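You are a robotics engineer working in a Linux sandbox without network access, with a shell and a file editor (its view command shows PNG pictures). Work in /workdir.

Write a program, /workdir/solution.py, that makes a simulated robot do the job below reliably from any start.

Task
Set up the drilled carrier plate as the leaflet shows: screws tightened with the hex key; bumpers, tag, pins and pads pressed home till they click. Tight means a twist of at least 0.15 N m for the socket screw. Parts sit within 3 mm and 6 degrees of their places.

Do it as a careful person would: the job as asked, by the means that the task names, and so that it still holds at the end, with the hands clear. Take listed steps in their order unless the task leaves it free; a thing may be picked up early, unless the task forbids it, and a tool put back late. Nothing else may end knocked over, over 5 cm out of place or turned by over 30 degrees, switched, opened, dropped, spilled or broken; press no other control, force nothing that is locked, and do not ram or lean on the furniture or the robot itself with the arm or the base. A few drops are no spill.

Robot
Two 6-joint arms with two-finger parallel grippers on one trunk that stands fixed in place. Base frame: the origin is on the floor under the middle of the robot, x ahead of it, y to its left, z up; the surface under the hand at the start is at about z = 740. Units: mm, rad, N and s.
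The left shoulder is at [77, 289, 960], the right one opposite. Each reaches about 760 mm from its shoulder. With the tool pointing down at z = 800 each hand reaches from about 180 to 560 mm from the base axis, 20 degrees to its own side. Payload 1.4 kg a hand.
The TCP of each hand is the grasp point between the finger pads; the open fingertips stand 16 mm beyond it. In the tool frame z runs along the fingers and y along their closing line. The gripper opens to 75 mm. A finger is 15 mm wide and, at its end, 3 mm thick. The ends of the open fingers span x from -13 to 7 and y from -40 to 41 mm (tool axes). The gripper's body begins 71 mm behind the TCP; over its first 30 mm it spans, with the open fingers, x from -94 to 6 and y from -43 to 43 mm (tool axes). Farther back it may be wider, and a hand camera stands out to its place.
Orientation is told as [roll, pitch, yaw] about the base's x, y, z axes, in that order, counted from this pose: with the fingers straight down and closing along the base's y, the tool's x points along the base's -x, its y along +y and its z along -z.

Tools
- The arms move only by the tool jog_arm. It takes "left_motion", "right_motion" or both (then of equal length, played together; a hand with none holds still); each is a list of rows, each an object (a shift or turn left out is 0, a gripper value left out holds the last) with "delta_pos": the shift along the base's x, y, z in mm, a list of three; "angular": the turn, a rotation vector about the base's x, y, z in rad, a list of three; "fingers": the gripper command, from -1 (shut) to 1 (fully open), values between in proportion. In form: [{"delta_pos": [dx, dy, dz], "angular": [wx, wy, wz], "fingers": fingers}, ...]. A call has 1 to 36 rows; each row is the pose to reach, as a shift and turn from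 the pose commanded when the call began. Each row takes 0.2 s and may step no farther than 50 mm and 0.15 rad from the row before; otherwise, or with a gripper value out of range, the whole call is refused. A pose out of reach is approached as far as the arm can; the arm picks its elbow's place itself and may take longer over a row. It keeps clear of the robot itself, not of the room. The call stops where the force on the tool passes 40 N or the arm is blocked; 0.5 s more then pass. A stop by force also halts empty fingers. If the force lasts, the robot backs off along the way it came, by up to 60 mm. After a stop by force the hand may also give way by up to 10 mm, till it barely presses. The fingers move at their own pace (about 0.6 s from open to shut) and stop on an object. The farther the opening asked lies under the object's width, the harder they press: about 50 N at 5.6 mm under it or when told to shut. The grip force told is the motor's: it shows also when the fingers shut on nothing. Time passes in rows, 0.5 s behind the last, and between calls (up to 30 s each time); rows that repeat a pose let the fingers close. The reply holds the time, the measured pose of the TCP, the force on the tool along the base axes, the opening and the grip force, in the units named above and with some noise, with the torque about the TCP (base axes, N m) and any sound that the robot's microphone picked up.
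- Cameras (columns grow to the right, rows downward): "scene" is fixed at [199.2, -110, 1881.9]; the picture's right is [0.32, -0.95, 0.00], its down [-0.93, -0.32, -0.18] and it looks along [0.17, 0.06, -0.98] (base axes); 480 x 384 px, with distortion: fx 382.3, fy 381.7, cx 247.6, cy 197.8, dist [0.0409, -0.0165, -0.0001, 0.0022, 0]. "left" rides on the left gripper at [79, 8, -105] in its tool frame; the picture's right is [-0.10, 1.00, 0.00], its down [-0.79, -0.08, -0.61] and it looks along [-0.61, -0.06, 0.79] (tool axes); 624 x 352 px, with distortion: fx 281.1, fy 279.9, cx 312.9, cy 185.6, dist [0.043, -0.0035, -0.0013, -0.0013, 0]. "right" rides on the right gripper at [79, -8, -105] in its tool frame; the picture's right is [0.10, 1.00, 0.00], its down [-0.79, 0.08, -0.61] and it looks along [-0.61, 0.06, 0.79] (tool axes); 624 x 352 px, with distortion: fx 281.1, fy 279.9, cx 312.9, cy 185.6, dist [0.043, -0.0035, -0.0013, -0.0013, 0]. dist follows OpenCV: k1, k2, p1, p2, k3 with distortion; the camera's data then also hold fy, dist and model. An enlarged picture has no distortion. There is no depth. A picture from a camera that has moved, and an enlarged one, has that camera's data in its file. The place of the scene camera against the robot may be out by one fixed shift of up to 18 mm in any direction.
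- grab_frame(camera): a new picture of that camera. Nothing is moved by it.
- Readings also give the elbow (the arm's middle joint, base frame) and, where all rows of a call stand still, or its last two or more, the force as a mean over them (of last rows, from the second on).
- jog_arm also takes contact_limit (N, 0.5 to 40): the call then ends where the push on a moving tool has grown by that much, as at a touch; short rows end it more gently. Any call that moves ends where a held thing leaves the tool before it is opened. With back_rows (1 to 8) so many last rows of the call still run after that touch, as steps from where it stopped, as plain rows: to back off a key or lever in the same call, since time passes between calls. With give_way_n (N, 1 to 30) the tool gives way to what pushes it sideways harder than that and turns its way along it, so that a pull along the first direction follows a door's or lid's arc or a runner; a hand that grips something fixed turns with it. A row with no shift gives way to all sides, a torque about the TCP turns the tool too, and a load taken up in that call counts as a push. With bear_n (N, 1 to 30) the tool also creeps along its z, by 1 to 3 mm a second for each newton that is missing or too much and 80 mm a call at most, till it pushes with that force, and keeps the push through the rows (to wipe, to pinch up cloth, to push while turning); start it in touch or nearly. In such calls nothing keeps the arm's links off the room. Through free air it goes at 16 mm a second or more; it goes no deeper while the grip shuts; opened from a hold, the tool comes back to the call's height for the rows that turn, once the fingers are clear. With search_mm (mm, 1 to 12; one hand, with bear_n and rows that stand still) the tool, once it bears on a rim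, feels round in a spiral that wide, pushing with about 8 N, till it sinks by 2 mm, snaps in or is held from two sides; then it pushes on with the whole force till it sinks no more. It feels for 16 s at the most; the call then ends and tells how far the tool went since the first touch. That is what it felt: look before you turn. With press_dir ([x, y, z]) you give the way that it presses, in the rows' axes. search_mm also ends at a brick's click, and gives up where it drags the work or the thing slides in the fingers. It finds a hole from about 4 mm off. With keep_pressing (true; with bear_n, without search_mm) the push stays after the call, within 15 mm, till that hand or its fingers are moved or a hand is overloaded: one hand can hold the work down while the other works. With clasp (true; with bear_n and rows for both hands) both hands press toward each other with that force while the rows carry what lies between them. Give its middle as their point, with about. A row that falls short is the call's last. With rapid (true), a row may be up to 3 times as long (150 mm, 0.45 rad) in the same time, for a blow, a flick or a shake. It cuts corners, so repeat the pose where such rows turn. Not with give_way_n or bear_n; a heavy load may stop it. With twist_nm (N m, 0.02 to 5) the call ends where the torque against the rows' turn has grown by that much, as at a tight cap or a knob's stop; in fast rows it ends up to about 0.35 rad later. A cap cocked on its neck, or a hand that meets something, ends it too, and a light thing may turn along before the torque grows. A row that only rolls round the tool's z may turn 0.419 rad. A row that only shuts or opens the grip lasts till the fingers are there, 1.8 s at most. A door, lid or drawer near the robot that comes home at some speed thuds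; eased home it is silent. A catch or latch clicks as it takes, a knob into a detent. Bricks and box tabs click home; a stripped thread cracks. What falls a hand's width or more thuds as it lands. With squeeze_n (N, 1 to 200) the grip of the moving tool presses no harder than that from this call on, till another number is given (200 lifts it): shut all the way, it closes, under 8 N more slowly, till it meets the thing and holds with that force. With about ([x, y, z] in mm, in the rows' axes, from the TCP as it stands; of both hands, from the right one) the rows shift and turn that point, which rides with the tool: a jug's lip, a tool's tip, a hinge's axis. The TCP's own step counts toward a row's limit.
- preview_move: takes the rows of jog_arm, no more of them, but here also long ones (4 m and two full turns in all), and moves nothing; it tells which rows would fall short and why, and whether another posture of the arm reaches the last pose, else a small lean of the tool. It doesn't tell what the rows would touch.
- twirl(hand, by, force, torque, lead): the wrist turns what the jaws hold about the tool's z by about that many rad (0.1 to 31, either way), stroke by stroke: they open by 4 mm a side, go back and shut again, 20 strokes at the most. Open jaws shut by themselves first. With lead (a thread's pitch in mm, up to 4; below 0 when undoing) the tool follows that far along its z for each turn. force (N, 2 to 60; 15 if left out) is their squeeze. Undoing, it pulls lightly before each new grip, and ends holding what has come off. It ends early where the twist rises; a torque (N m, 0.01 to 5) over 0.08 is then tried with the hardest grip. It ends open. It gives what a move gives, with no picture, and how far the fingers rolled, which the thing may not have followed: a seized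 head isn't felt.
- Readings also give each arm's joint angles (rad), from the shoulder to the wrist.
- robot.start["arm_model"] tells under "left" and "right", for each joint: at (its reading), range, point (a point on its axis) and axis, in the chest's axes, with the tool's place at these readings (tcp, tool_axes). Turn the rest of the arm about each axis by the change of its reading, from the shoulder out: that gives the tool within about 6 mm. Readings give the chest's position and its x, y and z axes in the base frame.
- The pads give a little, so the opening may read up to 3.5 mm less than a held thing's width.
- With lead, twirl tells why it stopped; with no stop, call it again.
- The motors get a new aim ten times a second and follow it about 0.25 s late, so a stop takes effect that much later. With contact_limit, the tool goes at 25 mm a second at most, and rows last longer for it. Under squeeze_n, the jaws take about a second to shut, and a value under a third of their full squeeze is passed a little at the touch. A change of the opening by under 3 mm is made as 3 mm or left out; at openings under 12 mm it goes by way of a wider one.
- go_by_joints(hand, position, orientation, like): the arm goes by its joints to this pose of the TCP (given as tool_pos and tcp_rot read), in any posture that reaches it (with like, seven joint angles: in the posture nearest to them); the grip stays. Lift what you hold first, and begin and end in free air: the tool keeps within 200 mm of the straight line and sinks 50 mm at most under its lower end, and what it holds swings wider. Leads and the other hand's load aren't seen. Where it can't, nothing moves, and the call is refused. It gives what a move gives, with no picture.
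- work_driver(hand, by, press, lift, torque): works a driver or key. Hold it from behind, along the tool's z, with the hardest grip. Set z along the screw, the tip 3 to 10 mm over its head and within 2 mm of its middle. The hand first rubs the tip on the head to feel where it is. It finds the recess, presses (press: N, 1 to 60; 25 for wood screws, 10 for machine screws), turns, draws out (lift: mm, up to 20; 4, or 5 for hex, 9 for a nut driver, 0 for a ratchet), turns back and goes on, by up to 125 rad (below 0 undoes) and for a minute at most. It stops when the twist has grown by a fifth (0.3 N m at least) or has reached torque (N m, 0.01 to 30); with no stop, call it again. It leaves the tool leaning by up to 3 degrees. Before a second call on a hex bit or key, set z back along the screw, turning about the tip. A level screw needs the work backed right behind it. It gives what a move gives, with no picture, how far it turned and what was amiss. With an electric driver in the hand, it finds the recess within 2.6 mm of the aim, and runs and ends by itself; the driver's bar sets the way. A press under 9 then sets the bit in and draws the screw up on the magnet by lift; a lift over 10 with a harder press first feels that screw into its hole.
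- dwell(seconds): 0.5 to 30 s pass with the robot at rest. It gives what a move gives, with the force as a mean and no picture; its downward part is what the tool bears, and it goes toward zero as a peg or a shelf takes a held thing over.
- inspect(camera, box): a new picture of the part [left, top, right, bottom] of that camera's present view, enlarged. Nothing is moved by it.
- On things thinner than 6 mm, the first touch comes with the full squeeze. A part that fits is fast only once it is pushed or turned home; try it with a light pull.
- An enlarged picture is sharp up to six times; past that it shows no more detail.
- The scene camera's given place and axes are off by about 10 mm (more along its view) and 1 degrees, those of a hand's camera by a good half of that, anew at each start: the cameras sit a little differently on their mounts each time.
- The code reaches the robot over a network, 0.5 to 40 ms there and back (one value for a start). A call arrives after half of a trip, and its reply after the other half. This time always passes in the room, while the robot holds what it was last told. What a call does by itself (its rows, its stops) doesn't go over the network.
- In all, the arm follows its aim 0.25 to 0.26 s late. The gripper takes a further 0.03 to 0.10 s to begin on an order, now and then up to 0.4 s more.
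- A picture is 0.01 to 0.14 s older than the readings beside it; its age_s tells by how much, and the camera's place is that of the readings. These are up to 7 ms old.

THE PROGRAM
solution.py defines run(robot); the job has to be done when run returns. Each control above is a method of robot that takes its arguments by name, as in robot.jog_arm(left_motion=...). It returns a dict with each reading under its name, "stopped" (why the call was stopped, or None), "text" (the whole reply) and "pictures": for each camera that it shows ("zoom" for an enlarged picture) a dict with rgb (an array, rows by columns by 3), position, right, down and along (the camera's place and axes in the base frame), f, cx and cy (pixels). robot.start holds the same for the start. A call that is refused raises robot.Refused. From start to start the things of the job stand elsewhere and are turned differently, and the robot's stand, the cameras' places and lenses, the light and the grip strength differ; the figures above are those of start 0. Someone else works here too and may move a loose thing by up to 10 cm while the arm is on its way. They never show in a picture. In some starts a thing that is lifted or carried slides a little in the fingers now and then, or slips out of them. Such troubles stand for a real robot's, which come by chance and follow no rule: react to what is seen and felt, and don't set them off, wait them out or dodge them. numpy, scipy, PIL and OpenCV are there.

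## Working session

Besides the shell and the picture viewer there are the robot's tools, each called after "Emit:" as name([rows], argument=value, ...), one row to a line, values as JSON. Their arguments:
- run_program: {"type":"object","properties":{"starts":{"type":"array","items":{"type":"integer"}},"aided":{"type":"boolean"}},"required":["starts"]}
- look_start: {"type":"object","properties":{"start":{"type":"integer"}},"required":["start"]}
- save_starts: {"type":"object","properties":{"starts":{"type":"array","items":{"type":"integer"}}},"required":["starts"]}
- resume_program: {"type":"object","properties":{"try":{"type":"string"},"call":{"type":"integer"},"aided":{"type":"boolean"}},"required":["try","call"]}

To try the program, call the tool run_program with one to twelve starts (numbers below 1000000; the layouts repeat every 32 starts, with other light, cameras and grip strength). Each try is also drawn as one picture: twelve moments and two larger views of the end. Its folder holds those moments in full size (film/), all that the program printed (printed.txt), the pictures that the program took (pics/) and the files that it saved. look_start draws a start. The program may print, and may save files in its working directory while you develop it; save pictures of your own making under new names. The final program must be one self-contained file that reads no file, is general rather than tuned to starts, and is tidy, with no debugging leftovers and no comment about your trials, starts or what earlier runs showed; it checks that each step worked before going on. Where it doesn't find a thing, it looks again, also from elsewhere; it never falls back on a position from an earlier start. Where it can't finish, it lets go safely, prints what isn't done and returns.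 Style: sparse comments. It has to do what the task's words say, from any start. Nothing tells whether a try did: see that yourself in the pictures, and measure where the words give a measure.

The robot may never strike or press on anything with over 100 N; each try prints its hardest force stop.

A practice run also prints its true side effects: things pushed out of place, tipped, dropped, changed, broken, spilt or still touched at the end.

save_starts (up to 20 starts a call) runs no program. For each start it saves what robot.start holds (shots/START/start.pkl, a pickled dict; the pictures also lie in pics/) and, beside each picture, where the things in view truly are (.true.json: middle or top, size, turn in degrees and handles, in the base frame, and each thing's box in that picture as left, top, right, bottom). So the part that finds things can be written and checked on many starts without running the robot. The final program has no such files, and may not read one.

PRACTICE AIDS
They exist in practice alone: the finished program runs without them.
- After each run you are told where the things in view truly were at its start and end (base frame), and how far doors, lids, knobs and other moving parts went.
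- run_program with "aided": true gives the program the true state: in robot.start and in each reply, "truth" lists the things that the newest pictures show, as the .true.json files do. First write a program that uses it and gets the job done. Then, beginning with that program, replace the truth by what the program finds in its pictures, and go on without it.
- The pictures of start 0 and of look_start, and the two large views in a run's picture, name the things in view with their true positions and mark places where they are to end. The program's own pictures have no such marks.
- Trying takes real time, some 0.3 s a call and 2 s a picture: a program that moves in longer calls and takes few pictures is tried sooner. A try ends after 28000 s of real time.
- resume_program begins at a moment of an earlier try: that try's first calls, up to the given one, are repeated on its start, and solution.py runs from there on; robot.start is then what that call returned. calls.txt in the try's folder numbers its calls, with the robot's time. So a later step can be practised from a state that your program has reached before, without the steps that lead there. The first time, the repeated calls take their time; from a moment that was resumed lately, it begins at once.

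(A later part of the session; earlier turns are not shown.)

```bash
cd /workdir; cat src/i_hands.py src/j_fit.py
```

```text
# ---------------------------------------------------------------- picking up, passing on and setting down

SQUEEZE = {BUMPER: 25, PAD: 25}


class Gone(Trouble):
    """A thing is not where it was thought to be."""

    def __init__(self, thing):
        super().__init__(f'the {thing.kind.name} is not where it was')
        self.thing = thing


def widened(points, margin):
    return np.vstack([points + margin * e for e in (EX, -EX, EY, -EY)])


def around(thing, pose, margin):
    return widened(apply(pose, thing.kind.corners), margin)


def colour_fill(world, view, kind, pose):
    """From -1 to 1: how much of the thing's outline shows its colour."""
    middles, normals = kind.painted.skin
    facing = np.maximum(normals @ unit(apply(inv(pose), view.pose[:3, 3]) - kind.shape.middle), 0)
    votes = Evidence(world, [view], kind.colour, []).read(0, apply(pose, middles))
    return facing @ votes / (facing @ (votes != 0) + 0.1 * facing.sum())


class Handler(Worker):
    def opening(self, arm, room, tool, width):
        """The widest useful opening for which there is room."""
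        for spare in (20, 14):
            if room.lack(tool[None], hand_cloud(arm, min(75, width + spare)), 1)[0] <= 0:
                return min(75, width + spare)
        return min(75, width + 9)

    def examine(self, arm, thing, doubt):
        """Measure a resting thing from close by; the arm's own height error is learnt with it."""
        view, old = arm.look(around(thing, thing.pose, 6 + 2 * doubt)), thing.middle()
        turn = 1e-3 if thing.kind.round and abs(thing.pose[2, 2]) > 0.999 else 0.03 * doubt
        found = fit(thing.shape, thing.pose, [(view, view.pose)], [doubt, doubt, 0.5 * doubt, 0.006, 0.006, turn], shift(old),
                    self.world.blockers(thing), colour=thing.kind.colour)
        fill, middle = colour_fill(self.world, view, thing.kind, found.pose), apply(found.pose, thing.shape.middle)
        note('view', view, 'examine', thing.kind.name, found.pose)
        note('examine', thing.kind.name, found.score, fill, found.count, middle - old)
        if found.score < 0.3 or fill < -0.1:
            raise Gone(thing)
        thing.pose = frame(rz(rotvec(found.pose @ inv(thing.pose))[2]), (*middle[:2], old[2])) @ shift(-old) @ thing.pose
        arm.local, thing.fill = shift(0, 0, old[2] - middle[2]) @ arm.local, 1

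    def grip(self, arm, thing, leg, opening):
        """Shut the fingers on the thing."""
        tool = arm.pose()
        arm.fingers(0, SQUEEZE.get(thing.kind, 200))
        note('closed', arm.width(), leg.width, self.link.reply[arm.name + '_finger_force'], untwist(inv(tool) @ arm.pose()) * (1, 1, 1, 57, 57, 57))
        if not leg.width - (7 if thing.kind in SQUEEZE else 4) < arm.width() < leg.width + 2.5:
            arm.fingers(opening)
            return False
        arm.held, arm.grip, arm.span = thing, inv(tool) @ thing.pose, leg.width
        return True

    def let_go(self, arm, spare=8):
        arm.held = None
        arm.fingers(min(75, arm.span + spare))

    def take_hold(self, thing, leg):
        """Come down on a resting thing, looking on the way, and grip it; returns the pose just above."""
        arm, grasp = leg.arm, inv(thing.pose) @ leg.take
        opening = self.opening(arm, Room(self.world, thing), leg.take, leg.width)
        way = perch(arm, Room(self.world), hand_cloud(arm, opening), leg.take, 0)
        above = shift(way[min(2, len(way) - 1)][:3, 3] - leg.take[:3, 3])
        self.travel(arm, way[-1], opening)
        self.examine(arm, thing, 3.0)
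        arm.line(above @ thing.pose @ grasp, step=12)
        for _ in range(3):
            self.examine(arm, thing, 1.2)
            arm.settle(above @ thing.pose @ grasp, 0.4 * (opening - leg.width), (0, 0, 10), 4)
            arm.line(thing.pose @ grasp, step=10)
            if (arm.pose() - thing.pose @ grasp)[2, 3] < 5:
                arm.settle(thing.pose @ grasp, 0.8, (0, 0, 10), 4)
                note('miss', untwist(inv(thing.pose @ grasp) @ arm.pose()) * (1, 1, 1, 57, 57, 57))
                if self.grip(arm, thing, leg, opening):
                    return above @ thing.pose @ grasp
            note('held up', (arm.pose() - thing.pose @ grasp)[2, 3])
            arm.line(above @ thing.pose @ grasp, step=10)
        raise Gone(thing)

    def pick(self, thing, leg):
        leg.arm.line(self.take_hold(thing, leg), step=10)
        self.check_grip(leg.arm)

    def fit_held(self, arm, views, doubt, others=()):
        """Measure how the thing sits in the fingers."""
        thing, view = arm.held, views[-1]
        for wider in (1, 3):
            found = fit(thing.shape, view.tool @ arm.grip, [(v, view.pose) for v in views], wider * doubt * np.array([1, 0.4, 1, 0.008, 0.04, 0.008]),
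                        view.tool @ shift(0, 0, 8), lambda view: [(view.hand, view.tool, 0.8), *others], colour=thing.kind.colour)
            note('held', thing.kind.name, found.score, found.count, untwist(shift(0, 0, -8) @ inv(view.tool) @ found.pose @ inv(arm.grip) @ shift(0, 0, 8)) * (1, 1, 1, 57, 57, 57))
            if found.score > 0.42 - 0.04 * wider:
                arm.grip = inv(view.tool) @ found.pose
                note('view', view, 'held', thing.kind.name, found.pose)
                return True
        note('view', view, 'not held', thing.kind.name, found.pose)
        return False

    def check_grip(self, arm):
        if arm.has_lost():
            raise Trouble(f'the {arm.held.kind.name} slipped out')
        return self.fit_held(arm, [arm.look(around(arm.held, arm.pose() @ arm.grip, 8))], 1.5)

    def hand_over(self, thing, leg):
        giver, taker, opening = leg.before.arm, leg.arm, leg.width + 12
        self.travel(giver, leg.leave)
        self.check_grip(giver)
        thing.pose = giver.pose() @ giver.grip
        spin = inv(thing.pose) @ leg.take @ inv(leg.grasp)
        grasp = frame(rz(np.arctan2(spin[1, 0] - spin[0, 1], spin[0, 0] + spin[1, 1]) * thing.kind.round)) @ leg.grasp
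        self.travel(taker, thing.pose @ grasp @ shift(0, 0, -45), opening, alone=False)
        for doubt, back in ((3.0, 18), (1.2, 0)):
            thing.pose = giver.pose() @ giver.grip
            view = taker.look(around(thing, thing.pose, 6 + 2 * doubt))
            found = fit(thing.shape, thing.pose, [(view, view.pose)], [doubt] * 3 + [0.01 * doubt] * 3, shift(thing.middle()),
                        lambda view: [(view.hand, view.tool, 1), (giver.hand(), giver.pose(), 1.5)], colour=thing.kind.colour)
            note('view', view, 'offered', thing.kind.name, found.pose)
            note('offered', found.score, found.count, apply(found.pose, thing.shape.middle) - thing.middle(), 'apart', hand_distance([taker.pose()], hand_cloud(taker, opening), giver))
            if found.score > 0.3:
                taker.local = thing.pose @ inv(found.pose) @ taker.local
            taker.line(thing.pose @ grasp @ shift(0, 0, -back), step=10)
        thing.pose = giver.pose() @ giver.grip
        taker.settle(thing.pose @ grasp, 0.8, (0, 0, 10), 4)
        note('miss', untwist(inv(thing.pose @ grasp) @ taker.pose()) * (1, 1, 1, 57, 57, 57))
        note('view', taker.look(), 'meeting', thing.kind.name, thing.pose)
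        gripped = self.grip(taker, thing, leg, opening)
        if gripped:
            self.let_go(giver, 10)
        free = giver if gripped else taker
        free.line(free.pose(free.goal) @ shift(0, 0, -45), step=12)
        self.park(free)
        if not gripped:
            raise Trouble(f'the other hand missed the {thing.kind.name}')
        self.check_grip(taker)

    def aim(self, arm, pose, tool, rise=0.0):
        """The tool pose, turned like the given one, that holds the part so far above the pose."""
        if arm.held.kind.round:
            spin = inv(pose) @ tool @ arm.grip
            pose = pose @ frame(rz(np.arctan2(spin[1, 0] - spin[0, 1], spin[0, 0] + spin[1, 1])))
        return shift(0, 0, rise) @ pose @ inv(arm.grip)

    def rise(self, arm, height=22):
        start = arm.pose(arm.goal)
        arm.line(perch(arm, Room(self.world, arm.held), hand_cloud(arm, arm.width(), True), start, 3)[:1 + round(height / 10)][-1], step=10)

    def set_down(self, arm, pose, tool):
        thing = arm.held
        self.travel(arm, self.aim(arm, pose, tool, 20))
        self.check_grip(arm)
        pose = self.aim(arm, pose, tool) @ arm.grip
        arm.line(self.aim(arm, pose, tool, -3), step=5, learn=0)
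        miss = untwist(inv(shift(pose[:3, 3])) @ arm.pose() @ arm.grip @ inv(frame(pose[:3, :3])))
        thing.pose = frame(rz(miss[5]) @ pose[:3, :3], pose[:3, 3] + miss[:3] * (1, 1, 0))
        self.let_go(arm)
        self.rise(arm)


# ---------------------------------------------------------------- fitting the parts

CLICKING = (BUMPER, TAG, THIN_PIN, THICK_PIN, PAD)


class Astray(Trouble):
    """The plate or the key block is not where it was thought to be."""


class Fitter(Handler):
    def align(self, arm, seat, views, doubt, hidden=()):
        """Correct the arm's pose by what the views show around this seat."""
        spot, others = apply(seat.pose, (0, 0, seat.entry)), self.world.blockers(arm.held, seat.under and seat.under.thing)
        found = fit(seat.landmarks, seat.root, [(view, view.pose) for view in views], [doubt] * 3 + [0.004 * doubt] * 3, shift(spot),
                    lambda view: [b for b in others(view) if b[1] is not seat.root] + [(shape, view.tool @ M, 0.8) for shape, M in hidden])
        note('plate', found.score, found.count, untwist(shift(-spot) @ found.pose @ inv(seat.root) @ shift(spot)) * (1, 1, 1, 57, 57, 57))
        if found.score > 0.35:
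            arm.local = seat.root @ inv(found.pose) @ arm.local
            for view in views:
                arm.place(view)
        return found.score > 0.35

    def sight(self, arm, seat, doubt):
        """Measure the held part, and the things around its seat, from where the hand is."""
        thing, spot = arm.held, apply(seat.pose, (0, 0, seat.entry))
        if arm.has_lost():
            raise Trouble(f'the {thing.kind.name} slipped out')
        foot = apply(arm.pose() @ arm.grip, thing.kind.cloud[thing.kind.cloud[:, 2] < 42])
        views = [arm.look(), arm.look(np.vstack([widened(foot, 6), spot + box(-16, 16, -16, 16, -6, 0)]))]
        self.fit_held(arm, views if thing.kind.height > 42 else views[1:], 0.5 * doubt, self.world.blockers(thing)(views[0])[1:])
        good = self.align(arm, seat, views, doubt, [(thing.shape, arm.grip)])
        note('view', views[0], 'wide', 'plate', self.world.plate)
        return good

    def offset(self, arm, seat):
        return apply(inv(seat.pose) @ arm.pose(), arm.grip[:3, 3])

    def push(self, arm, seat, tool, force):
        """Press the held part down with this force; returns its height over the seat."""
        arm.bear(self.aim(arm, seat.pose, tool, max(self.offset(arm, seat)[2], 0)), -force * EZ, arm.grip[:3, 3])
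        note('push', force, self.offset(arm, seat), np.degrees((inv(seat.pose) @ arm.pose() @ arm.grip)[:2, 2]), 'F', np.array(self.link.reply[arm.name + '_wrist_force']), arm.width())
        return self.offset(arm, seat)[2]

    def enter(self, arm, seat, tool):
        """Bring the held part over its seat and get it started there."""
        room = Room(self.world, arm.held)
        self.travel(arm, self.aim(arm, seat.pose, tool, seat.entry + 14))
        if not (self.sight(arm, seat, 2.0) or self.sight(arm, seat, 5.0)):
            raise Astray(f'{seat.name} is not seen')
        for dx, dy in ((0, 0), (0, 0), (1.2, 0), (-1.2, 0), (0, 1.2), (0, -1.2)):
            nudge, deepest = shift(rz(heading(tool[:3, 0])) @ (dx, dy, 0)), self.aim(arm, seat.pose, tool, seat.entry - 4)
            if joint_slack(arm.rough(deepest)) < 0.03 or room.lack(deepest[None], hand_cloud(arm, arm.span))[0] > 1:
                raise Trouble(f'the {seat.kind.name} has turned in the fingers')
            arm.line(nudge @ self.aim(arm, seat.pose, tool, seat.entry + 3.5), step=8)
            self.sight(arm, seat, 1.0)
            note('hover', self.offset(arm, seat))
            hover = nudge @ self.aim(arm, seat.pose, tool, seat.entry + 3.5)
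            arm.settle(hover, 0.8, arm.grip[:3, 3], 3)
            note('settled', self.offset(arm, seat))
            arm.line(shift(0, 0, -6) @ hover, step=3, learn=0)
            note('touch', self.offset(arm, seat))
            if any(self.push(arm, seat, tool, force) < seat.entry - 3 for force in (2, 4, 7)):
                return
            self.sight(arm, seat, 1.0)
            x, y, z = self.offset(arm, seat)
            note('seen', x, y, z)
            if z < seat.entry - 1.5 or z < seat.entry - 0.4 and np.hypot(x, y) < 0.6:
                return
            self.push(arm, seat, tool, 0)
            arm.line(self.aim(arm, seat.pose, tool, seat.entry + 9), step=8)
        raise Trouble(f'the {seat.kind.name} does not go in at {seat.name}')

    def press(self, arm, seat, tool):
        """Push the started part home, till it clicks if it is of that sort, and leave it there."""
        seat.thing, self.link.heard = arm.held, ''
        with contextlib.suppress(Stopped):
            for force in (8, 12, 16, 20, 24, 30) if seat.kind in CLICKING else (3, 6, 12):
                height = self.push(arm, seat, tool, force)
                if 'snap' in self.link.heard or height < 1 and seat.kind not in CLICKING:
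                    break
        height = self.offset(arm, seat)[2]
        note('pressed', force, self.link.heard, self.offset(arm, seat))
        seat.clicked |= 'snap' in self.link.heard
        seat.thing.pose, seat.thing.home = seat.pose @ shift(0, 0, height * (height > 1.5 and not seat.clicked)), True
        with contextlib.suppress(Stopped):
            self.push(arm, seat, tool, 0)
        self.let_go(arm)
        self.rise(arm)

    def seen_height(self, arm, seat):
        """Look how far the part stands above its seat."""
        thing = seat.thing
        views = [arm.look(), arm.look(around(thing, thing.pose, 12))]
        self.align(arm, seat, views, 1.0)
        found = max((fit(thing.shape, pose, [(views[1], views[1].pose)], [0.4, 0.4, 2.5, 0.02, 0.02, 1e-3], shift(thing.middle()),
                         self.world.blockers(thing), colour=thing.kind.colour)
                     for pose in (seat.pose, seat.pose @ shift(0, 0, 0.7 * seat.entry))), key=lambda found: found.score)
        fill, height = colour_fill(self.world, views[1], thing.kind, found.pose), apply(inv(seat.pose), found.pose[:3, 3])[2]
        note('view', views[1], 'seated', thing.kind.name, found.pose)
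        note('seated', found.score, found.count, fill, untwist(inv(seat.pose) @ found.pose) * (1, 1, 1, 57, 57, 57))
        if (found.score < 0.3 or fill < -0.1) and not seat.clicked:
            seat.thing = None
            raise Gone(thing)
        return height if found.score >= 0.3 else 0

    def confirm(self, seat, arm=None):
        """Check that the part is home; if it is not, take it by a better hold and press again."""
        thing = seat.thing
        for attempt in range(4):
            if arm:
                height = self.seen_height(arm, seat)
                thing.pose = seat.pose @ shift(0, 0, height * (height > 1))
                if height < 2 if seat.clicked else height < 1.2 and (seat.kind not in CLICKING or attempt > 2):
                    thing.pose, seat.done = seat.pose, True
                    return
            legs = pickups(self.arms, Room(self.world, thing), thing.kind, shift(0, 0, -2.5) @ seat.pose)
            if not legs or attempt == 3:
                break
            leg = min(legs, key=lambda leg: leg.cost + 8 * angle(leg.take[:3, 2], -EZ) ** 2 - 0.3 * attempt * leg.take[2, 3])
            arm, leg.take = leg.arm, thing.pose @ inv(seat.pose) @ shift(0, 0, 2.5) @ leg.take
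            note('again', arm.name, np.degrees(angle(leg.take[:3, 2], -EZ)))
            self.take_hold(thing, leg)
            self.press(arm, seat, leg.take)
        raise Trouble(f'the {seat.kind.name} at {seat.name} is not home')
```

```bash
cd /workdir; cat src/g_plan.py
```

```text
# ---------------------------------------------------------------- room for the hands

class Room:
    """Height maps of all that stands about, widened by growing margins."""
    CELL, CORNER, SIZE = 2.0, np.array([-100.0, -900]), (620, 900)
    WIDENING = (1, 2, 3, 5, 7, 10, 14)

    def __init__(self, world, *without):
        top = np.full(self.SIZE, 1000, np.float32)
        low, high = world.bench.kind.corners.min(0), world.bench.kind.corners.max(0)
        self.fill(top, box(low[0] - 400, high[0], low[1] - 300, high[1] + 55, 0, 150), world.bench.pose, 600)
        self.fill(top, box(low[0] - 400, high[0], low[1] - 45, high[1] + 55, -1, 0), world.bench.pose, 600)
        self.fill(top, box(-100, 170, -450, 450, 0, 870), np.eye(4))
        for base in BASES.values():
            self.fill(top, prism(circle(*base[:2], 70, 8), 0, 1050), np.eye(4))
        for shape, pose in [(PLATE, world.plate)] + [(thing.shape, thing.pose) for thing in world.things if thing not in without]:
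            for hull in shape.hulls:
                self.fill(top, hull, pose)
        maps = []
        for step in range(1, self.WIDENING[-1] + 1):
            top = cv2.dilate(top, cv2.getStructuringElement(cv2.MORPH_CROSS if step % 2 == 0 else cv2.MORPH_RECT, (3, 3)))
            maps += [top] * (step in self.WIDENING)
        self.maps = np.array(maps).ravel()

    def fill(self, top, hull, pose, carve=0):
        P = apply(pose, hull)
        first, last = (np.clip(np.int32((corner[:2] - self.CORNER) // self.CELL + extra), 0, self.SIZE)
                       for corner, extra in ((P.min(0), 0), (P.max(0), 1)))
        x, y = (self.CORNER[i] + self.CELL * (np.arange(first[i], last[i], dtype=np.float32) + 0.5) for i in (0, 1))
        above, below = np.float32(P[:, 2].max()), np.float32(0)
        for a, b, c, d in np.float32(planes(P)):
            z = -d - a * x[:, None] - b * y
            z = z / c if abs(c) > 0.02 else 1e4 * (z - c * np.float32(P[:, 2].mean()) + 0.3)
            above, below = (np.minimum(above, z), below) if c >= -0.02 else (above, np.maximum(below, z))
        patch = top[first[0]:last[0], first[1]:last[1]]
        patch[...] = np.where(above > np.maximum(below, P[:, 2].min()), above if carve else np.maximum(above, patch), patch)

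    def lack(self, tools, cloud, ease=0):
        """How far each tool pose would have to rise for the cloud to be clear; ease asks for more room."""
        points, grade = cloud
        level = np.minimum(np.array([0, 1, 3])[grade] + (0, 1, 2, 4)[ease], len(self.WIDENING) - 1)
        air = np.array([(1.2, 2.5, 6), (1.2, 3.5, 10), (1.2, 5, 15), (18, 20, 24)], np.float32)[ease, grade]
        P = np.float32(tools[:, :3, :3]) @ points.T + np.float32(tools[:, :3, 3:])
        i, j = (np.int32((P[:, k] - self.CORNER[k]) / self.CELL).clip(0, self.SIZE[k] - 1) for k in (0, 1))
        return (self.maps.take((level * self.SIZE[0] + i) * self.SIZE[1] + j) + air - P[:, 2]).max(1, initial=-99)


def make_hand_points():
    hand = make_hand(0)
    fine, coarse = hand.surface(7), hand.surface(20)
    return np.float32(np.vstack([fine[(fine[:, 2] > -25) | (fine[:, 0] > 20)], coarse[(coarse[:, 2] <= -25) & (coarse[:, 0] <= 20)]]))


HAND_POINTS = make_hand_points()


def hand_cloud(arm, width, loaded=False, stroke=0):
    """Points on the hand and on what it holds, each with a grade of how much room it needs."""
    points = HAND_POINTS[(HAND_POINTS[:, 1] != 0) | (HAND_POINTS[:, 2] < -72)]
    inner = HAND_POINTS[(HAND_POINTS[:, 1] == 0) & (HAND_POINTS[:, 2] >= -72)]
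    moving = np.sign(points[:, 1]) * ((points[:, 2] > -61) | (abs(points[:, 1]) == 31))
    points = np.vstack([points + np.outer(moving, EY) * width / 2,
                        *(inner + side * EY * w / 2 for side in (1, -1) for w in {width, width - stroke})])
    grade = np.int32(points[:, 2] < -5) + ((points[:, 2] < -45) & (points[:, 0] < 60))
    points = points * arm.mirror
    if loaded and arm.held:
        points = np.vstack([points, apply(arm.grip, arm.held.kind.cloud)])
    return np.float32(points), np.r_[grade, np.zeros(len(points) - len(grade), int)]


def reach_cost(arm, tools):
    """Infinite where a pose, or the way up from it, is out of reach; else the more, the nearer the joints' limits."""
    slack = joint_slack(arm.rough(tools))
    return np.where((slack > 0.13) & (joint_slack(arm.rough(shift(0, 0, 30) @ tools)) > 0.05), 4 * np.maximum(0.42 - slack, 0), np.inf)


def pose_costs(arm, room, tools, widths, spare):
    """The cost of each tool pose (grasp by turn) with the fingers open by so much more than the grasp's width."""
    costs = reach_cost(arm, tools)
    for width in np.unique(widths):
        cloud = hand_cloud(arm, min(width + spare, 75), stroke=spare)
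        left = np.isfinite(costs) & (widths == width)[:, None]
        for ease, penalty in enumerate((np.inf, 1.2, 0.4)):
            tight = room.lack(tools[left], cloud, ease) > 0
            costs[left] += np.where(tight, penalty, 0)
            left[left] = ~tight
    return costs


# ---------------------------------------------------------------- grasps and routes

FINGER_FACE = planes(np.array([(6, 16), (-6.5, 16), (7, -71), (-92, -71), (-88, -48), (-32, -14)]))
# For each kind, where it can be held: the width there, the zone along its axis, and heights within the zone.
ZONES = {SCREW: ((13, 25, 33, (28.5, 30.5, 33)), (7.8, 0, 25, (4, 9, 15))),
         TAG: ((28, 10, 22, (13, 16, 19, 20.5)), (8, 0, 10, (0, 2))),
         BUMPER: ((28, 0, 18, (5, 7.5, 10, 13, 15.5)),),
         PAD: ((24, 0, 14, (4, 7.3, 9, 10.6, 12.5)),),
         THIN_PIN: ((20, 14.5, 54, (22, 34, 46)), (12, 55, 80, (66,))),
         THICK_PIN: ((24, 14.5, 54, (22, 34, 46)), (16, 55, 80, (66,))),
         SHORT_POST: ((20, 14.5, 44, (20, 29, 39)), (11.8, 1, 14.5, (5,))),
         TALL_POST: ((20, 14.5, 64, (23, 40, 56)),),
         GUIDE: ((50, 0, 18, (5, 7.5, 10, 12.5, 15)), (42, 0, 18, (7.3, 8.8, 10.2))),
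         KEY: ((72, KEY_LENGTH - 22, KEY_LENGTH, (KEY_LENGTH - 11,)), (16, KEY_LENGTH - 22, KEY_LENGTH, (KEY_LENGTH - 11,)))}


def off_finger(P):
    return (P[:, ::2] @ FINGER_FACE[:, :2].T + FINGER_FACE[:, 2]).max(1)


class Leg:
    """A stretch of a thing's route, in one hand. The grasp is the tool's pose in the thing's frame."""

    def __init__(self, arm, grasp, width, cost, take=None, before=None, leave=None, aloft=False):
        self.arm, self.grasp, self.width, self.cost = arm, grasp, width, cost
        self.take, self.before, self.leave, self.aloft = take, before, leave, aloft

    def chain(self):
        return (self.before.chain() if self.before else []) + [self]


@functools.lru_cache
def grasps(kind):
    found, points = [], kind.shape.surface(2.5)
    for zone, (width, z0, z1, heights) in enumerate(ZONES[kind]):
        across = zone and not kind.round
        ahead = 8 * EX * (kind is GUIDE and not across)
        axis = np.outer(np.arange(z0 + 0.25, z1, 0.5), EZ) + ahead
        for height, lean, depth in itertools.product(heights, np.radians([*range(-180, 180, 15), 38, 50, 55]), (10, 13, 15.5) if kind is SCREW else (10,)):
            R = rz(across * np.pi / 2) @ ry(-lean) @ DOWN
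            grasp = frame(R, height * EZ + ahead - depth * R[:, 2])
            touch = 0.5 * np.sum(off_finger(apply(inv(grasp), axis)) < -0.3)
            body = apply(inv(grasp), points)
            if touch < 5 or body[:, 2].min() < -55 or (off_finger(body[abs(body[:, 1]) > width / 2 + 0.3]) < 1.8).any():
                continue
            if kind is GUIDE and across and height - 6 * np.cos(lean) - 6 * abs(np.sin(lean)) > 2.4:
                continue
            found.append(Leg(None, grasp, width, 0.12 * max(0, 14 - touch) * kind.round + 0.015 * abs(height - kind.shape.middle[2]) +
                             0.1 * (depth - 10) + (1.5 if across and kind is GUIDE else 0.3 * zone)))
    return found


def spins(count):
    return np.array([frame(rz(a)) for a in np.arange(count) * 2 * np.pi / count])


def stack(legs):
    return np.array([leg.grasp for leg in legs]), np.array([leg.width for leg in legs]), np.array([leg.cost for leg in legs])


def stances(arm, room, kind, pose, legs, spare, exact=False):
    """For each leg, the cheapest tool pose at a thing in this pose, and its cost; exact keeps the grasp unturned."""
    grasp, widths, _ = stack(legs)
    tools = pose @ spins(24) @ grasp[:, None] if kind.round else pose @ grasp[:, None]
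    if not kind.round and not exact:
        turned = np.diag([-1, -1, 1, 1]) @ grasp
        turned[:, 0, 3] += 16 * (kind is GUIDE) * (widths == 50)
        tools = np.concatenate([tools, pose @ turned[:, None]], 1)
    costs = pose_costs(arm, room, tools, widths, spare)
    costs += 1.6 * (1 + tools[..., 2, 2]) + 4 * np.maximum(-tools[..., 2, 0] - 0.55, 0) + 0.25 * (1 + tools[..., 0, 0])
    if abs(pose[2, 2]) < 0.9:
        costs += 6 * abs(tools[..., 2, 1])
    best = costs.argmin(1)
    return tools[np.arange(len(legs)), best], costs.min(1)


def pickups(arms, room, kind, pose, before=None, leave=None, cost=0):
    found = []
    for arm in arms:
        for option, tool, extra in zip(grasps(kind), *stances(arm, room, kind, pose, grasps(kind), 9)):
            if np.isfinite(extra):
                grasp = option.grasp if kind.round else inv(pose) @ tool
                found.append(Leg(arm, grasp, option.width, cost + option.cost + extra, tool, before, leave))
    return found


def setdowns(room, kind, pose, legs, overshoot=0):
    """The legs that can put the thing in this pose, each as (cost, leg, tool pose)."""
    found = []
    for arm in dict.fromkeys(leg.arm for leg in legs):
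        own = [leg for leg in legs if leg.arm is arm]
        tools, costs = stances(arm, room, kind, shift(0, 0, -overshoot) @ pose, own, 7, True)
        found += [(leg.cost + extra, leg, tool) for leg, tool, extra in zip(own, shift(0, 0, overshoot) @ tools, costs)]
    return sorted((option for option in found if np.isfinite(option[0])), key=lambda option: option[0])


def resting_poses(world, room, kind, tilts):
    """Poses in which the thing can rest, at these tilts, on free spots between the arms."""
    spots, radius = np.mgrid[240:560:10, -260:261:10, 0:1].reshape(3, -1).T * 1.0, kind.shape.radius
    floors = world.floor(spots[:, None] + np.c_[circle(0, 0, radius + 6, 8), np.zeros(8)])
    spots[:, 2] = floors[:, 0]
    rings = np.vstack([prism(circle(0, 0, r, 12), 2, 2)[::2] for r in (0.4 * radius, radius)])
    free = room.lack(np.array([shift(spot) for spot in spots]), (np.float32(rings), np.full(24, 2)), 1) < 10
    spots, poses = spots[free & (np.ptp(floors, axis=1) == 0) & (world.inside(spots) > radius + 15)], []
    for _ in range(5):
        if len(spots):
            spot = spots[np.argmin(norm(spots[:, :2] - (370, 0), axis=1))]
            spots = spots[norm(spots - spot, axis=1) > 60]
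            for tilt in tilts:
                lift = -((kind.corners - kind.shape.middle) @ ry(tilt)[2]).min()
                poses += [shift(spot + lift * EZ) @ spin @ frame(ry(tilt)) @ shift(-kind.shape.middle)
                          for spin in spins(1 if kind.round and np.sin(tilt) < 0.01 else 8)]
    return poses


def relays(world, arms, room, kind, legs):
    """The legs that follow from setting the thing down on a free spot."""
    return [further for pose in resting_poses(world, room, kind, [0]) for cost, leg, tool in setdowns(room, kind, pose, legs)[:1]
            for further in pickups(arms, room, kind, pose, leg, tool, cost + 2)]


def meetings(kind):
    """Poses between the arms in which a thing can change hands, by direction of its axis and turn about it."""
    k = np.arange(40) + 0.5
    axes = [frame(rz(2.4 * i) @ ry(np.arccos(1 - i / 20))) for i in k]
    return np.array([shift(x, 0, z) @ R @ spins(8) @ shift(-kind.shape.middle * EZ) for x, z in ((340, 1000), (430, 960)) for R in axes])


def meeting_costs(arm, room, poses, legs):
    tools = poses @ stack(legs)[0][:, None, None]
    slack = np.minimum(joint_slack(arm.rough(tools)), joint_slack(arm.rough(tools @ shift(0, 0, -45))) + 0.1)
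    wrist = (tools @ (-44, 0, -166, 1))[..., :3]
    good = (slack > 0.25) & (wrist[..., 1] * np.sign(arm.base[1]) > 45) & (wrist[..., 2] > 930) & (wrist[..., 0] > 200)
    good &= (tools @ (90, 0, -120, 1))[..., 2] > 890
    looks_up = 0.79 * tools[..., 2, 2] - 0.61 * tools[..., 2, 0]
    return np.float32(np.where(good, 2 * np.maximum(0.6 - slack, 0) + 0.8 * (1 + looks_up), np.inf))


def handovers(arms, room, kind, legs, options):
    """The legs that follow from passing the thing to the other hand, which takes it by one of the options."""
    poses, found = meetings(kind), []
    for giver, taker in (arms, arms[::-1]):
        given = sorted((leg for leg in legs if leg.arm is giver), key=lambda leg: leg.cost)[:40]
        if not given or not options[taker]:
            continue
        give, take = meeting_costs(giver, room, poses, given), meeting_costs(taker, room, poses, options[taker])
        turns = np.arange(0, 8, 1 if kind.round else 4)
        for option, costs in zip(options[taker], take):
            total = give[:, None] + np.stack([np.roll(costs, -turn, 1) for turn in turns])
            cheapest = total.min((2, 3)) + stack(given)[2][:, None]
            best = None
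            for g, t in zip(*np.unravel_index(np.argsort(cheapest, axis=None), cheapest.shape)):
                if cheapest[g, t] >= (best[0] if best else np.inf):
                    break
                apart = hands_apart(given[g], taker, option, turns[t])
                cost = cheapest[g, t] + 0.3 * max(0, 9 - apart)
                if apart > 3 and (not best or cost < best[0]):
                    best = cost, g, t
            if best:
                cost, g, t = best
                pose = poses[np.unravel_index(total[g, t].argmin(), costs.shape)]
                grasp = spins(8)[turns[t]] @ option.grasp
                found.append(Leg(taker, grasp, option.width, cost + option.cost + 3, pose @ grasp, given[g], pose @ given[g].grasp, True))
    return found


def hands_apart(first, taker, second, turn):
    """The clearance between two hands on one thing, each part way open."""
    relative = inv(first.grasp) @ frame(rz(turn * np.pi / 4)) @ second.grasp
    if norm(relative[:3, 3]) < 9:
        return 0
    least = np.inf
    for a, b, M, arm in ((first, second, relative, taker), (second, first, inv(relative), first.arm)):
        for spare in (0, 9):
            least = min(least, make_hand(a.width + 9 - spare).distance(apply(M, sparse_cloud(arm, b.width + spare)) * arm.mirror * (1, -1, 1)).min())
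            if least < 3:
                return least
    return least


@functools.lru_cache(50)
def sparse_cloud(arm, width):
    points = hand_cloud(arm, width)[0]
    return points[np.unique(points // np.where(points[:, 2:] > -5, 1, np.where(points[:, 2:] > -45, 9, 30)), axis=0, return_index=True)[1]]


def plan_route(world, arms, thing, seats):
    """The cheapest way to bring the thing into one of the seats: its legs, the seat, and the last tool pose."""
    kind, room = thing.kind, Room(world, thing)
    held = [Leg(arm, inv(arm.grip), arm.span, 0) for arm in arms if arm.held is thing]
    legs, ends = held or pickups(arms, room, kind, thing.pose), []
    for depth in range(3):
        for seat in seats:
            ends += [(cost + 3.5 * angle(tool[:3, 2], -EZ) ** 3, leg.chain(), seat, tool)
                     for cost, leg, tool in setdowns(room, kind, seat.pose, legs, 0 if legs is held else 2.5)]
        best = min(ends, key=lambda end: end[0], default=None)
        if depth == 2 or best and (depth or best[0] < 3.8):
            return best
        further = relays(world, arms, room, kind, legs) if legs and kind in (GUIDE, BUMPER, PAD) and depth < 2 else []
        if not further and depth < 2:
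            options = {}
            for arm in arms:
                own = [Leg(arm, option.grasp, option.width, option.cost) for option in grasps(kind)]
                options[arm] = [leg for seat in seats for _, leg, _ in setdowns(room, kind, seat.pose, own, 2.5)[:14]]
                options[arm] += [leg for leg in own if depth == 0 and round(12 * angle(leg.grasp[:3, 2], EZ) / np.pi) % 3 == 0]
            further = handovers(arms, room, kind, legs, options)
        legs = further


class Seat:
    """Where a part belongs: its pose there, how far above that it first meets its counterpart, and the seat it rests on."""

    def __init__(self, world, name, kind, x, y, z, entry, yaw=0.0, under=None):
        self.world, self.name, self.kind, self.entry, self.under = world, name, kind, entry, under
        self.local, self.thing = frame(rz(yaw), (x, y, z)), None
        self.clicked = self.done = self.tight = False
        self.landmarks = Shape().add_shape(PLATE, np.eye(4)).add_shape(under.kind.shape, under.local) if under else PLATE

    @property
    def root(self):
        return self.world.plate

    @property
    def pose(self):
        return self.root @ self.local


class KeyStand(Seat):
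    """The key's place in its block."""

    def __init__(self, world, key):
        local = inv(world.all(BLOCK)[0].pose) @ key.pose
        super().__init__(world, 'the key block', KEY, 0, 0, BLOCK.height - KEY.stub, KEY.stub, heading(local[:3, 0]))
        self.landmarks = BLOCK.shape

    @property
    def root(self):
        return self.world.all(BLOCK)[0].pose


def make_steps(world):
    """The leaflet's steps, each a list of seats."""
    def hole(name, kind, depth):
        return Seat(world, name, kind, *HOLES[name][:2], -depth, depth)

    guides = [Seat(world, name, GUIDE, 0, side * 124, 0, 11, side * np.pi / 2) for name, side in (('left', 1), ('right', -1))]
    posts = [hole(name, kind, 14.5) for name, kind in (('D', SHORT_POST), ('E', SHORT_POST), ('A', TALL_POST), ('C', TALL_POST))]
    return [guides,
            [Seat(world, guide.name, SCREW, *HOLES[guide.name][:2], -0.5, 17.5, under=guide) for guide in guides],
            [hole('tag', TAG, 10)] + [Seat(world, f'corner {i + 1}', BUMPER, x, y, 0, 13) for i, (x, y) in enumerate(STUDS)],
            [hole('thin', THIN_PIN, 14.5), hole('thick', THICK_PIN, 14.5)],
            posts,
            [Seat(world, post.name, PAD, *post.local[:2, 3], post.kind.height - 22.5, 8, under=post) for post in posts]]
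```

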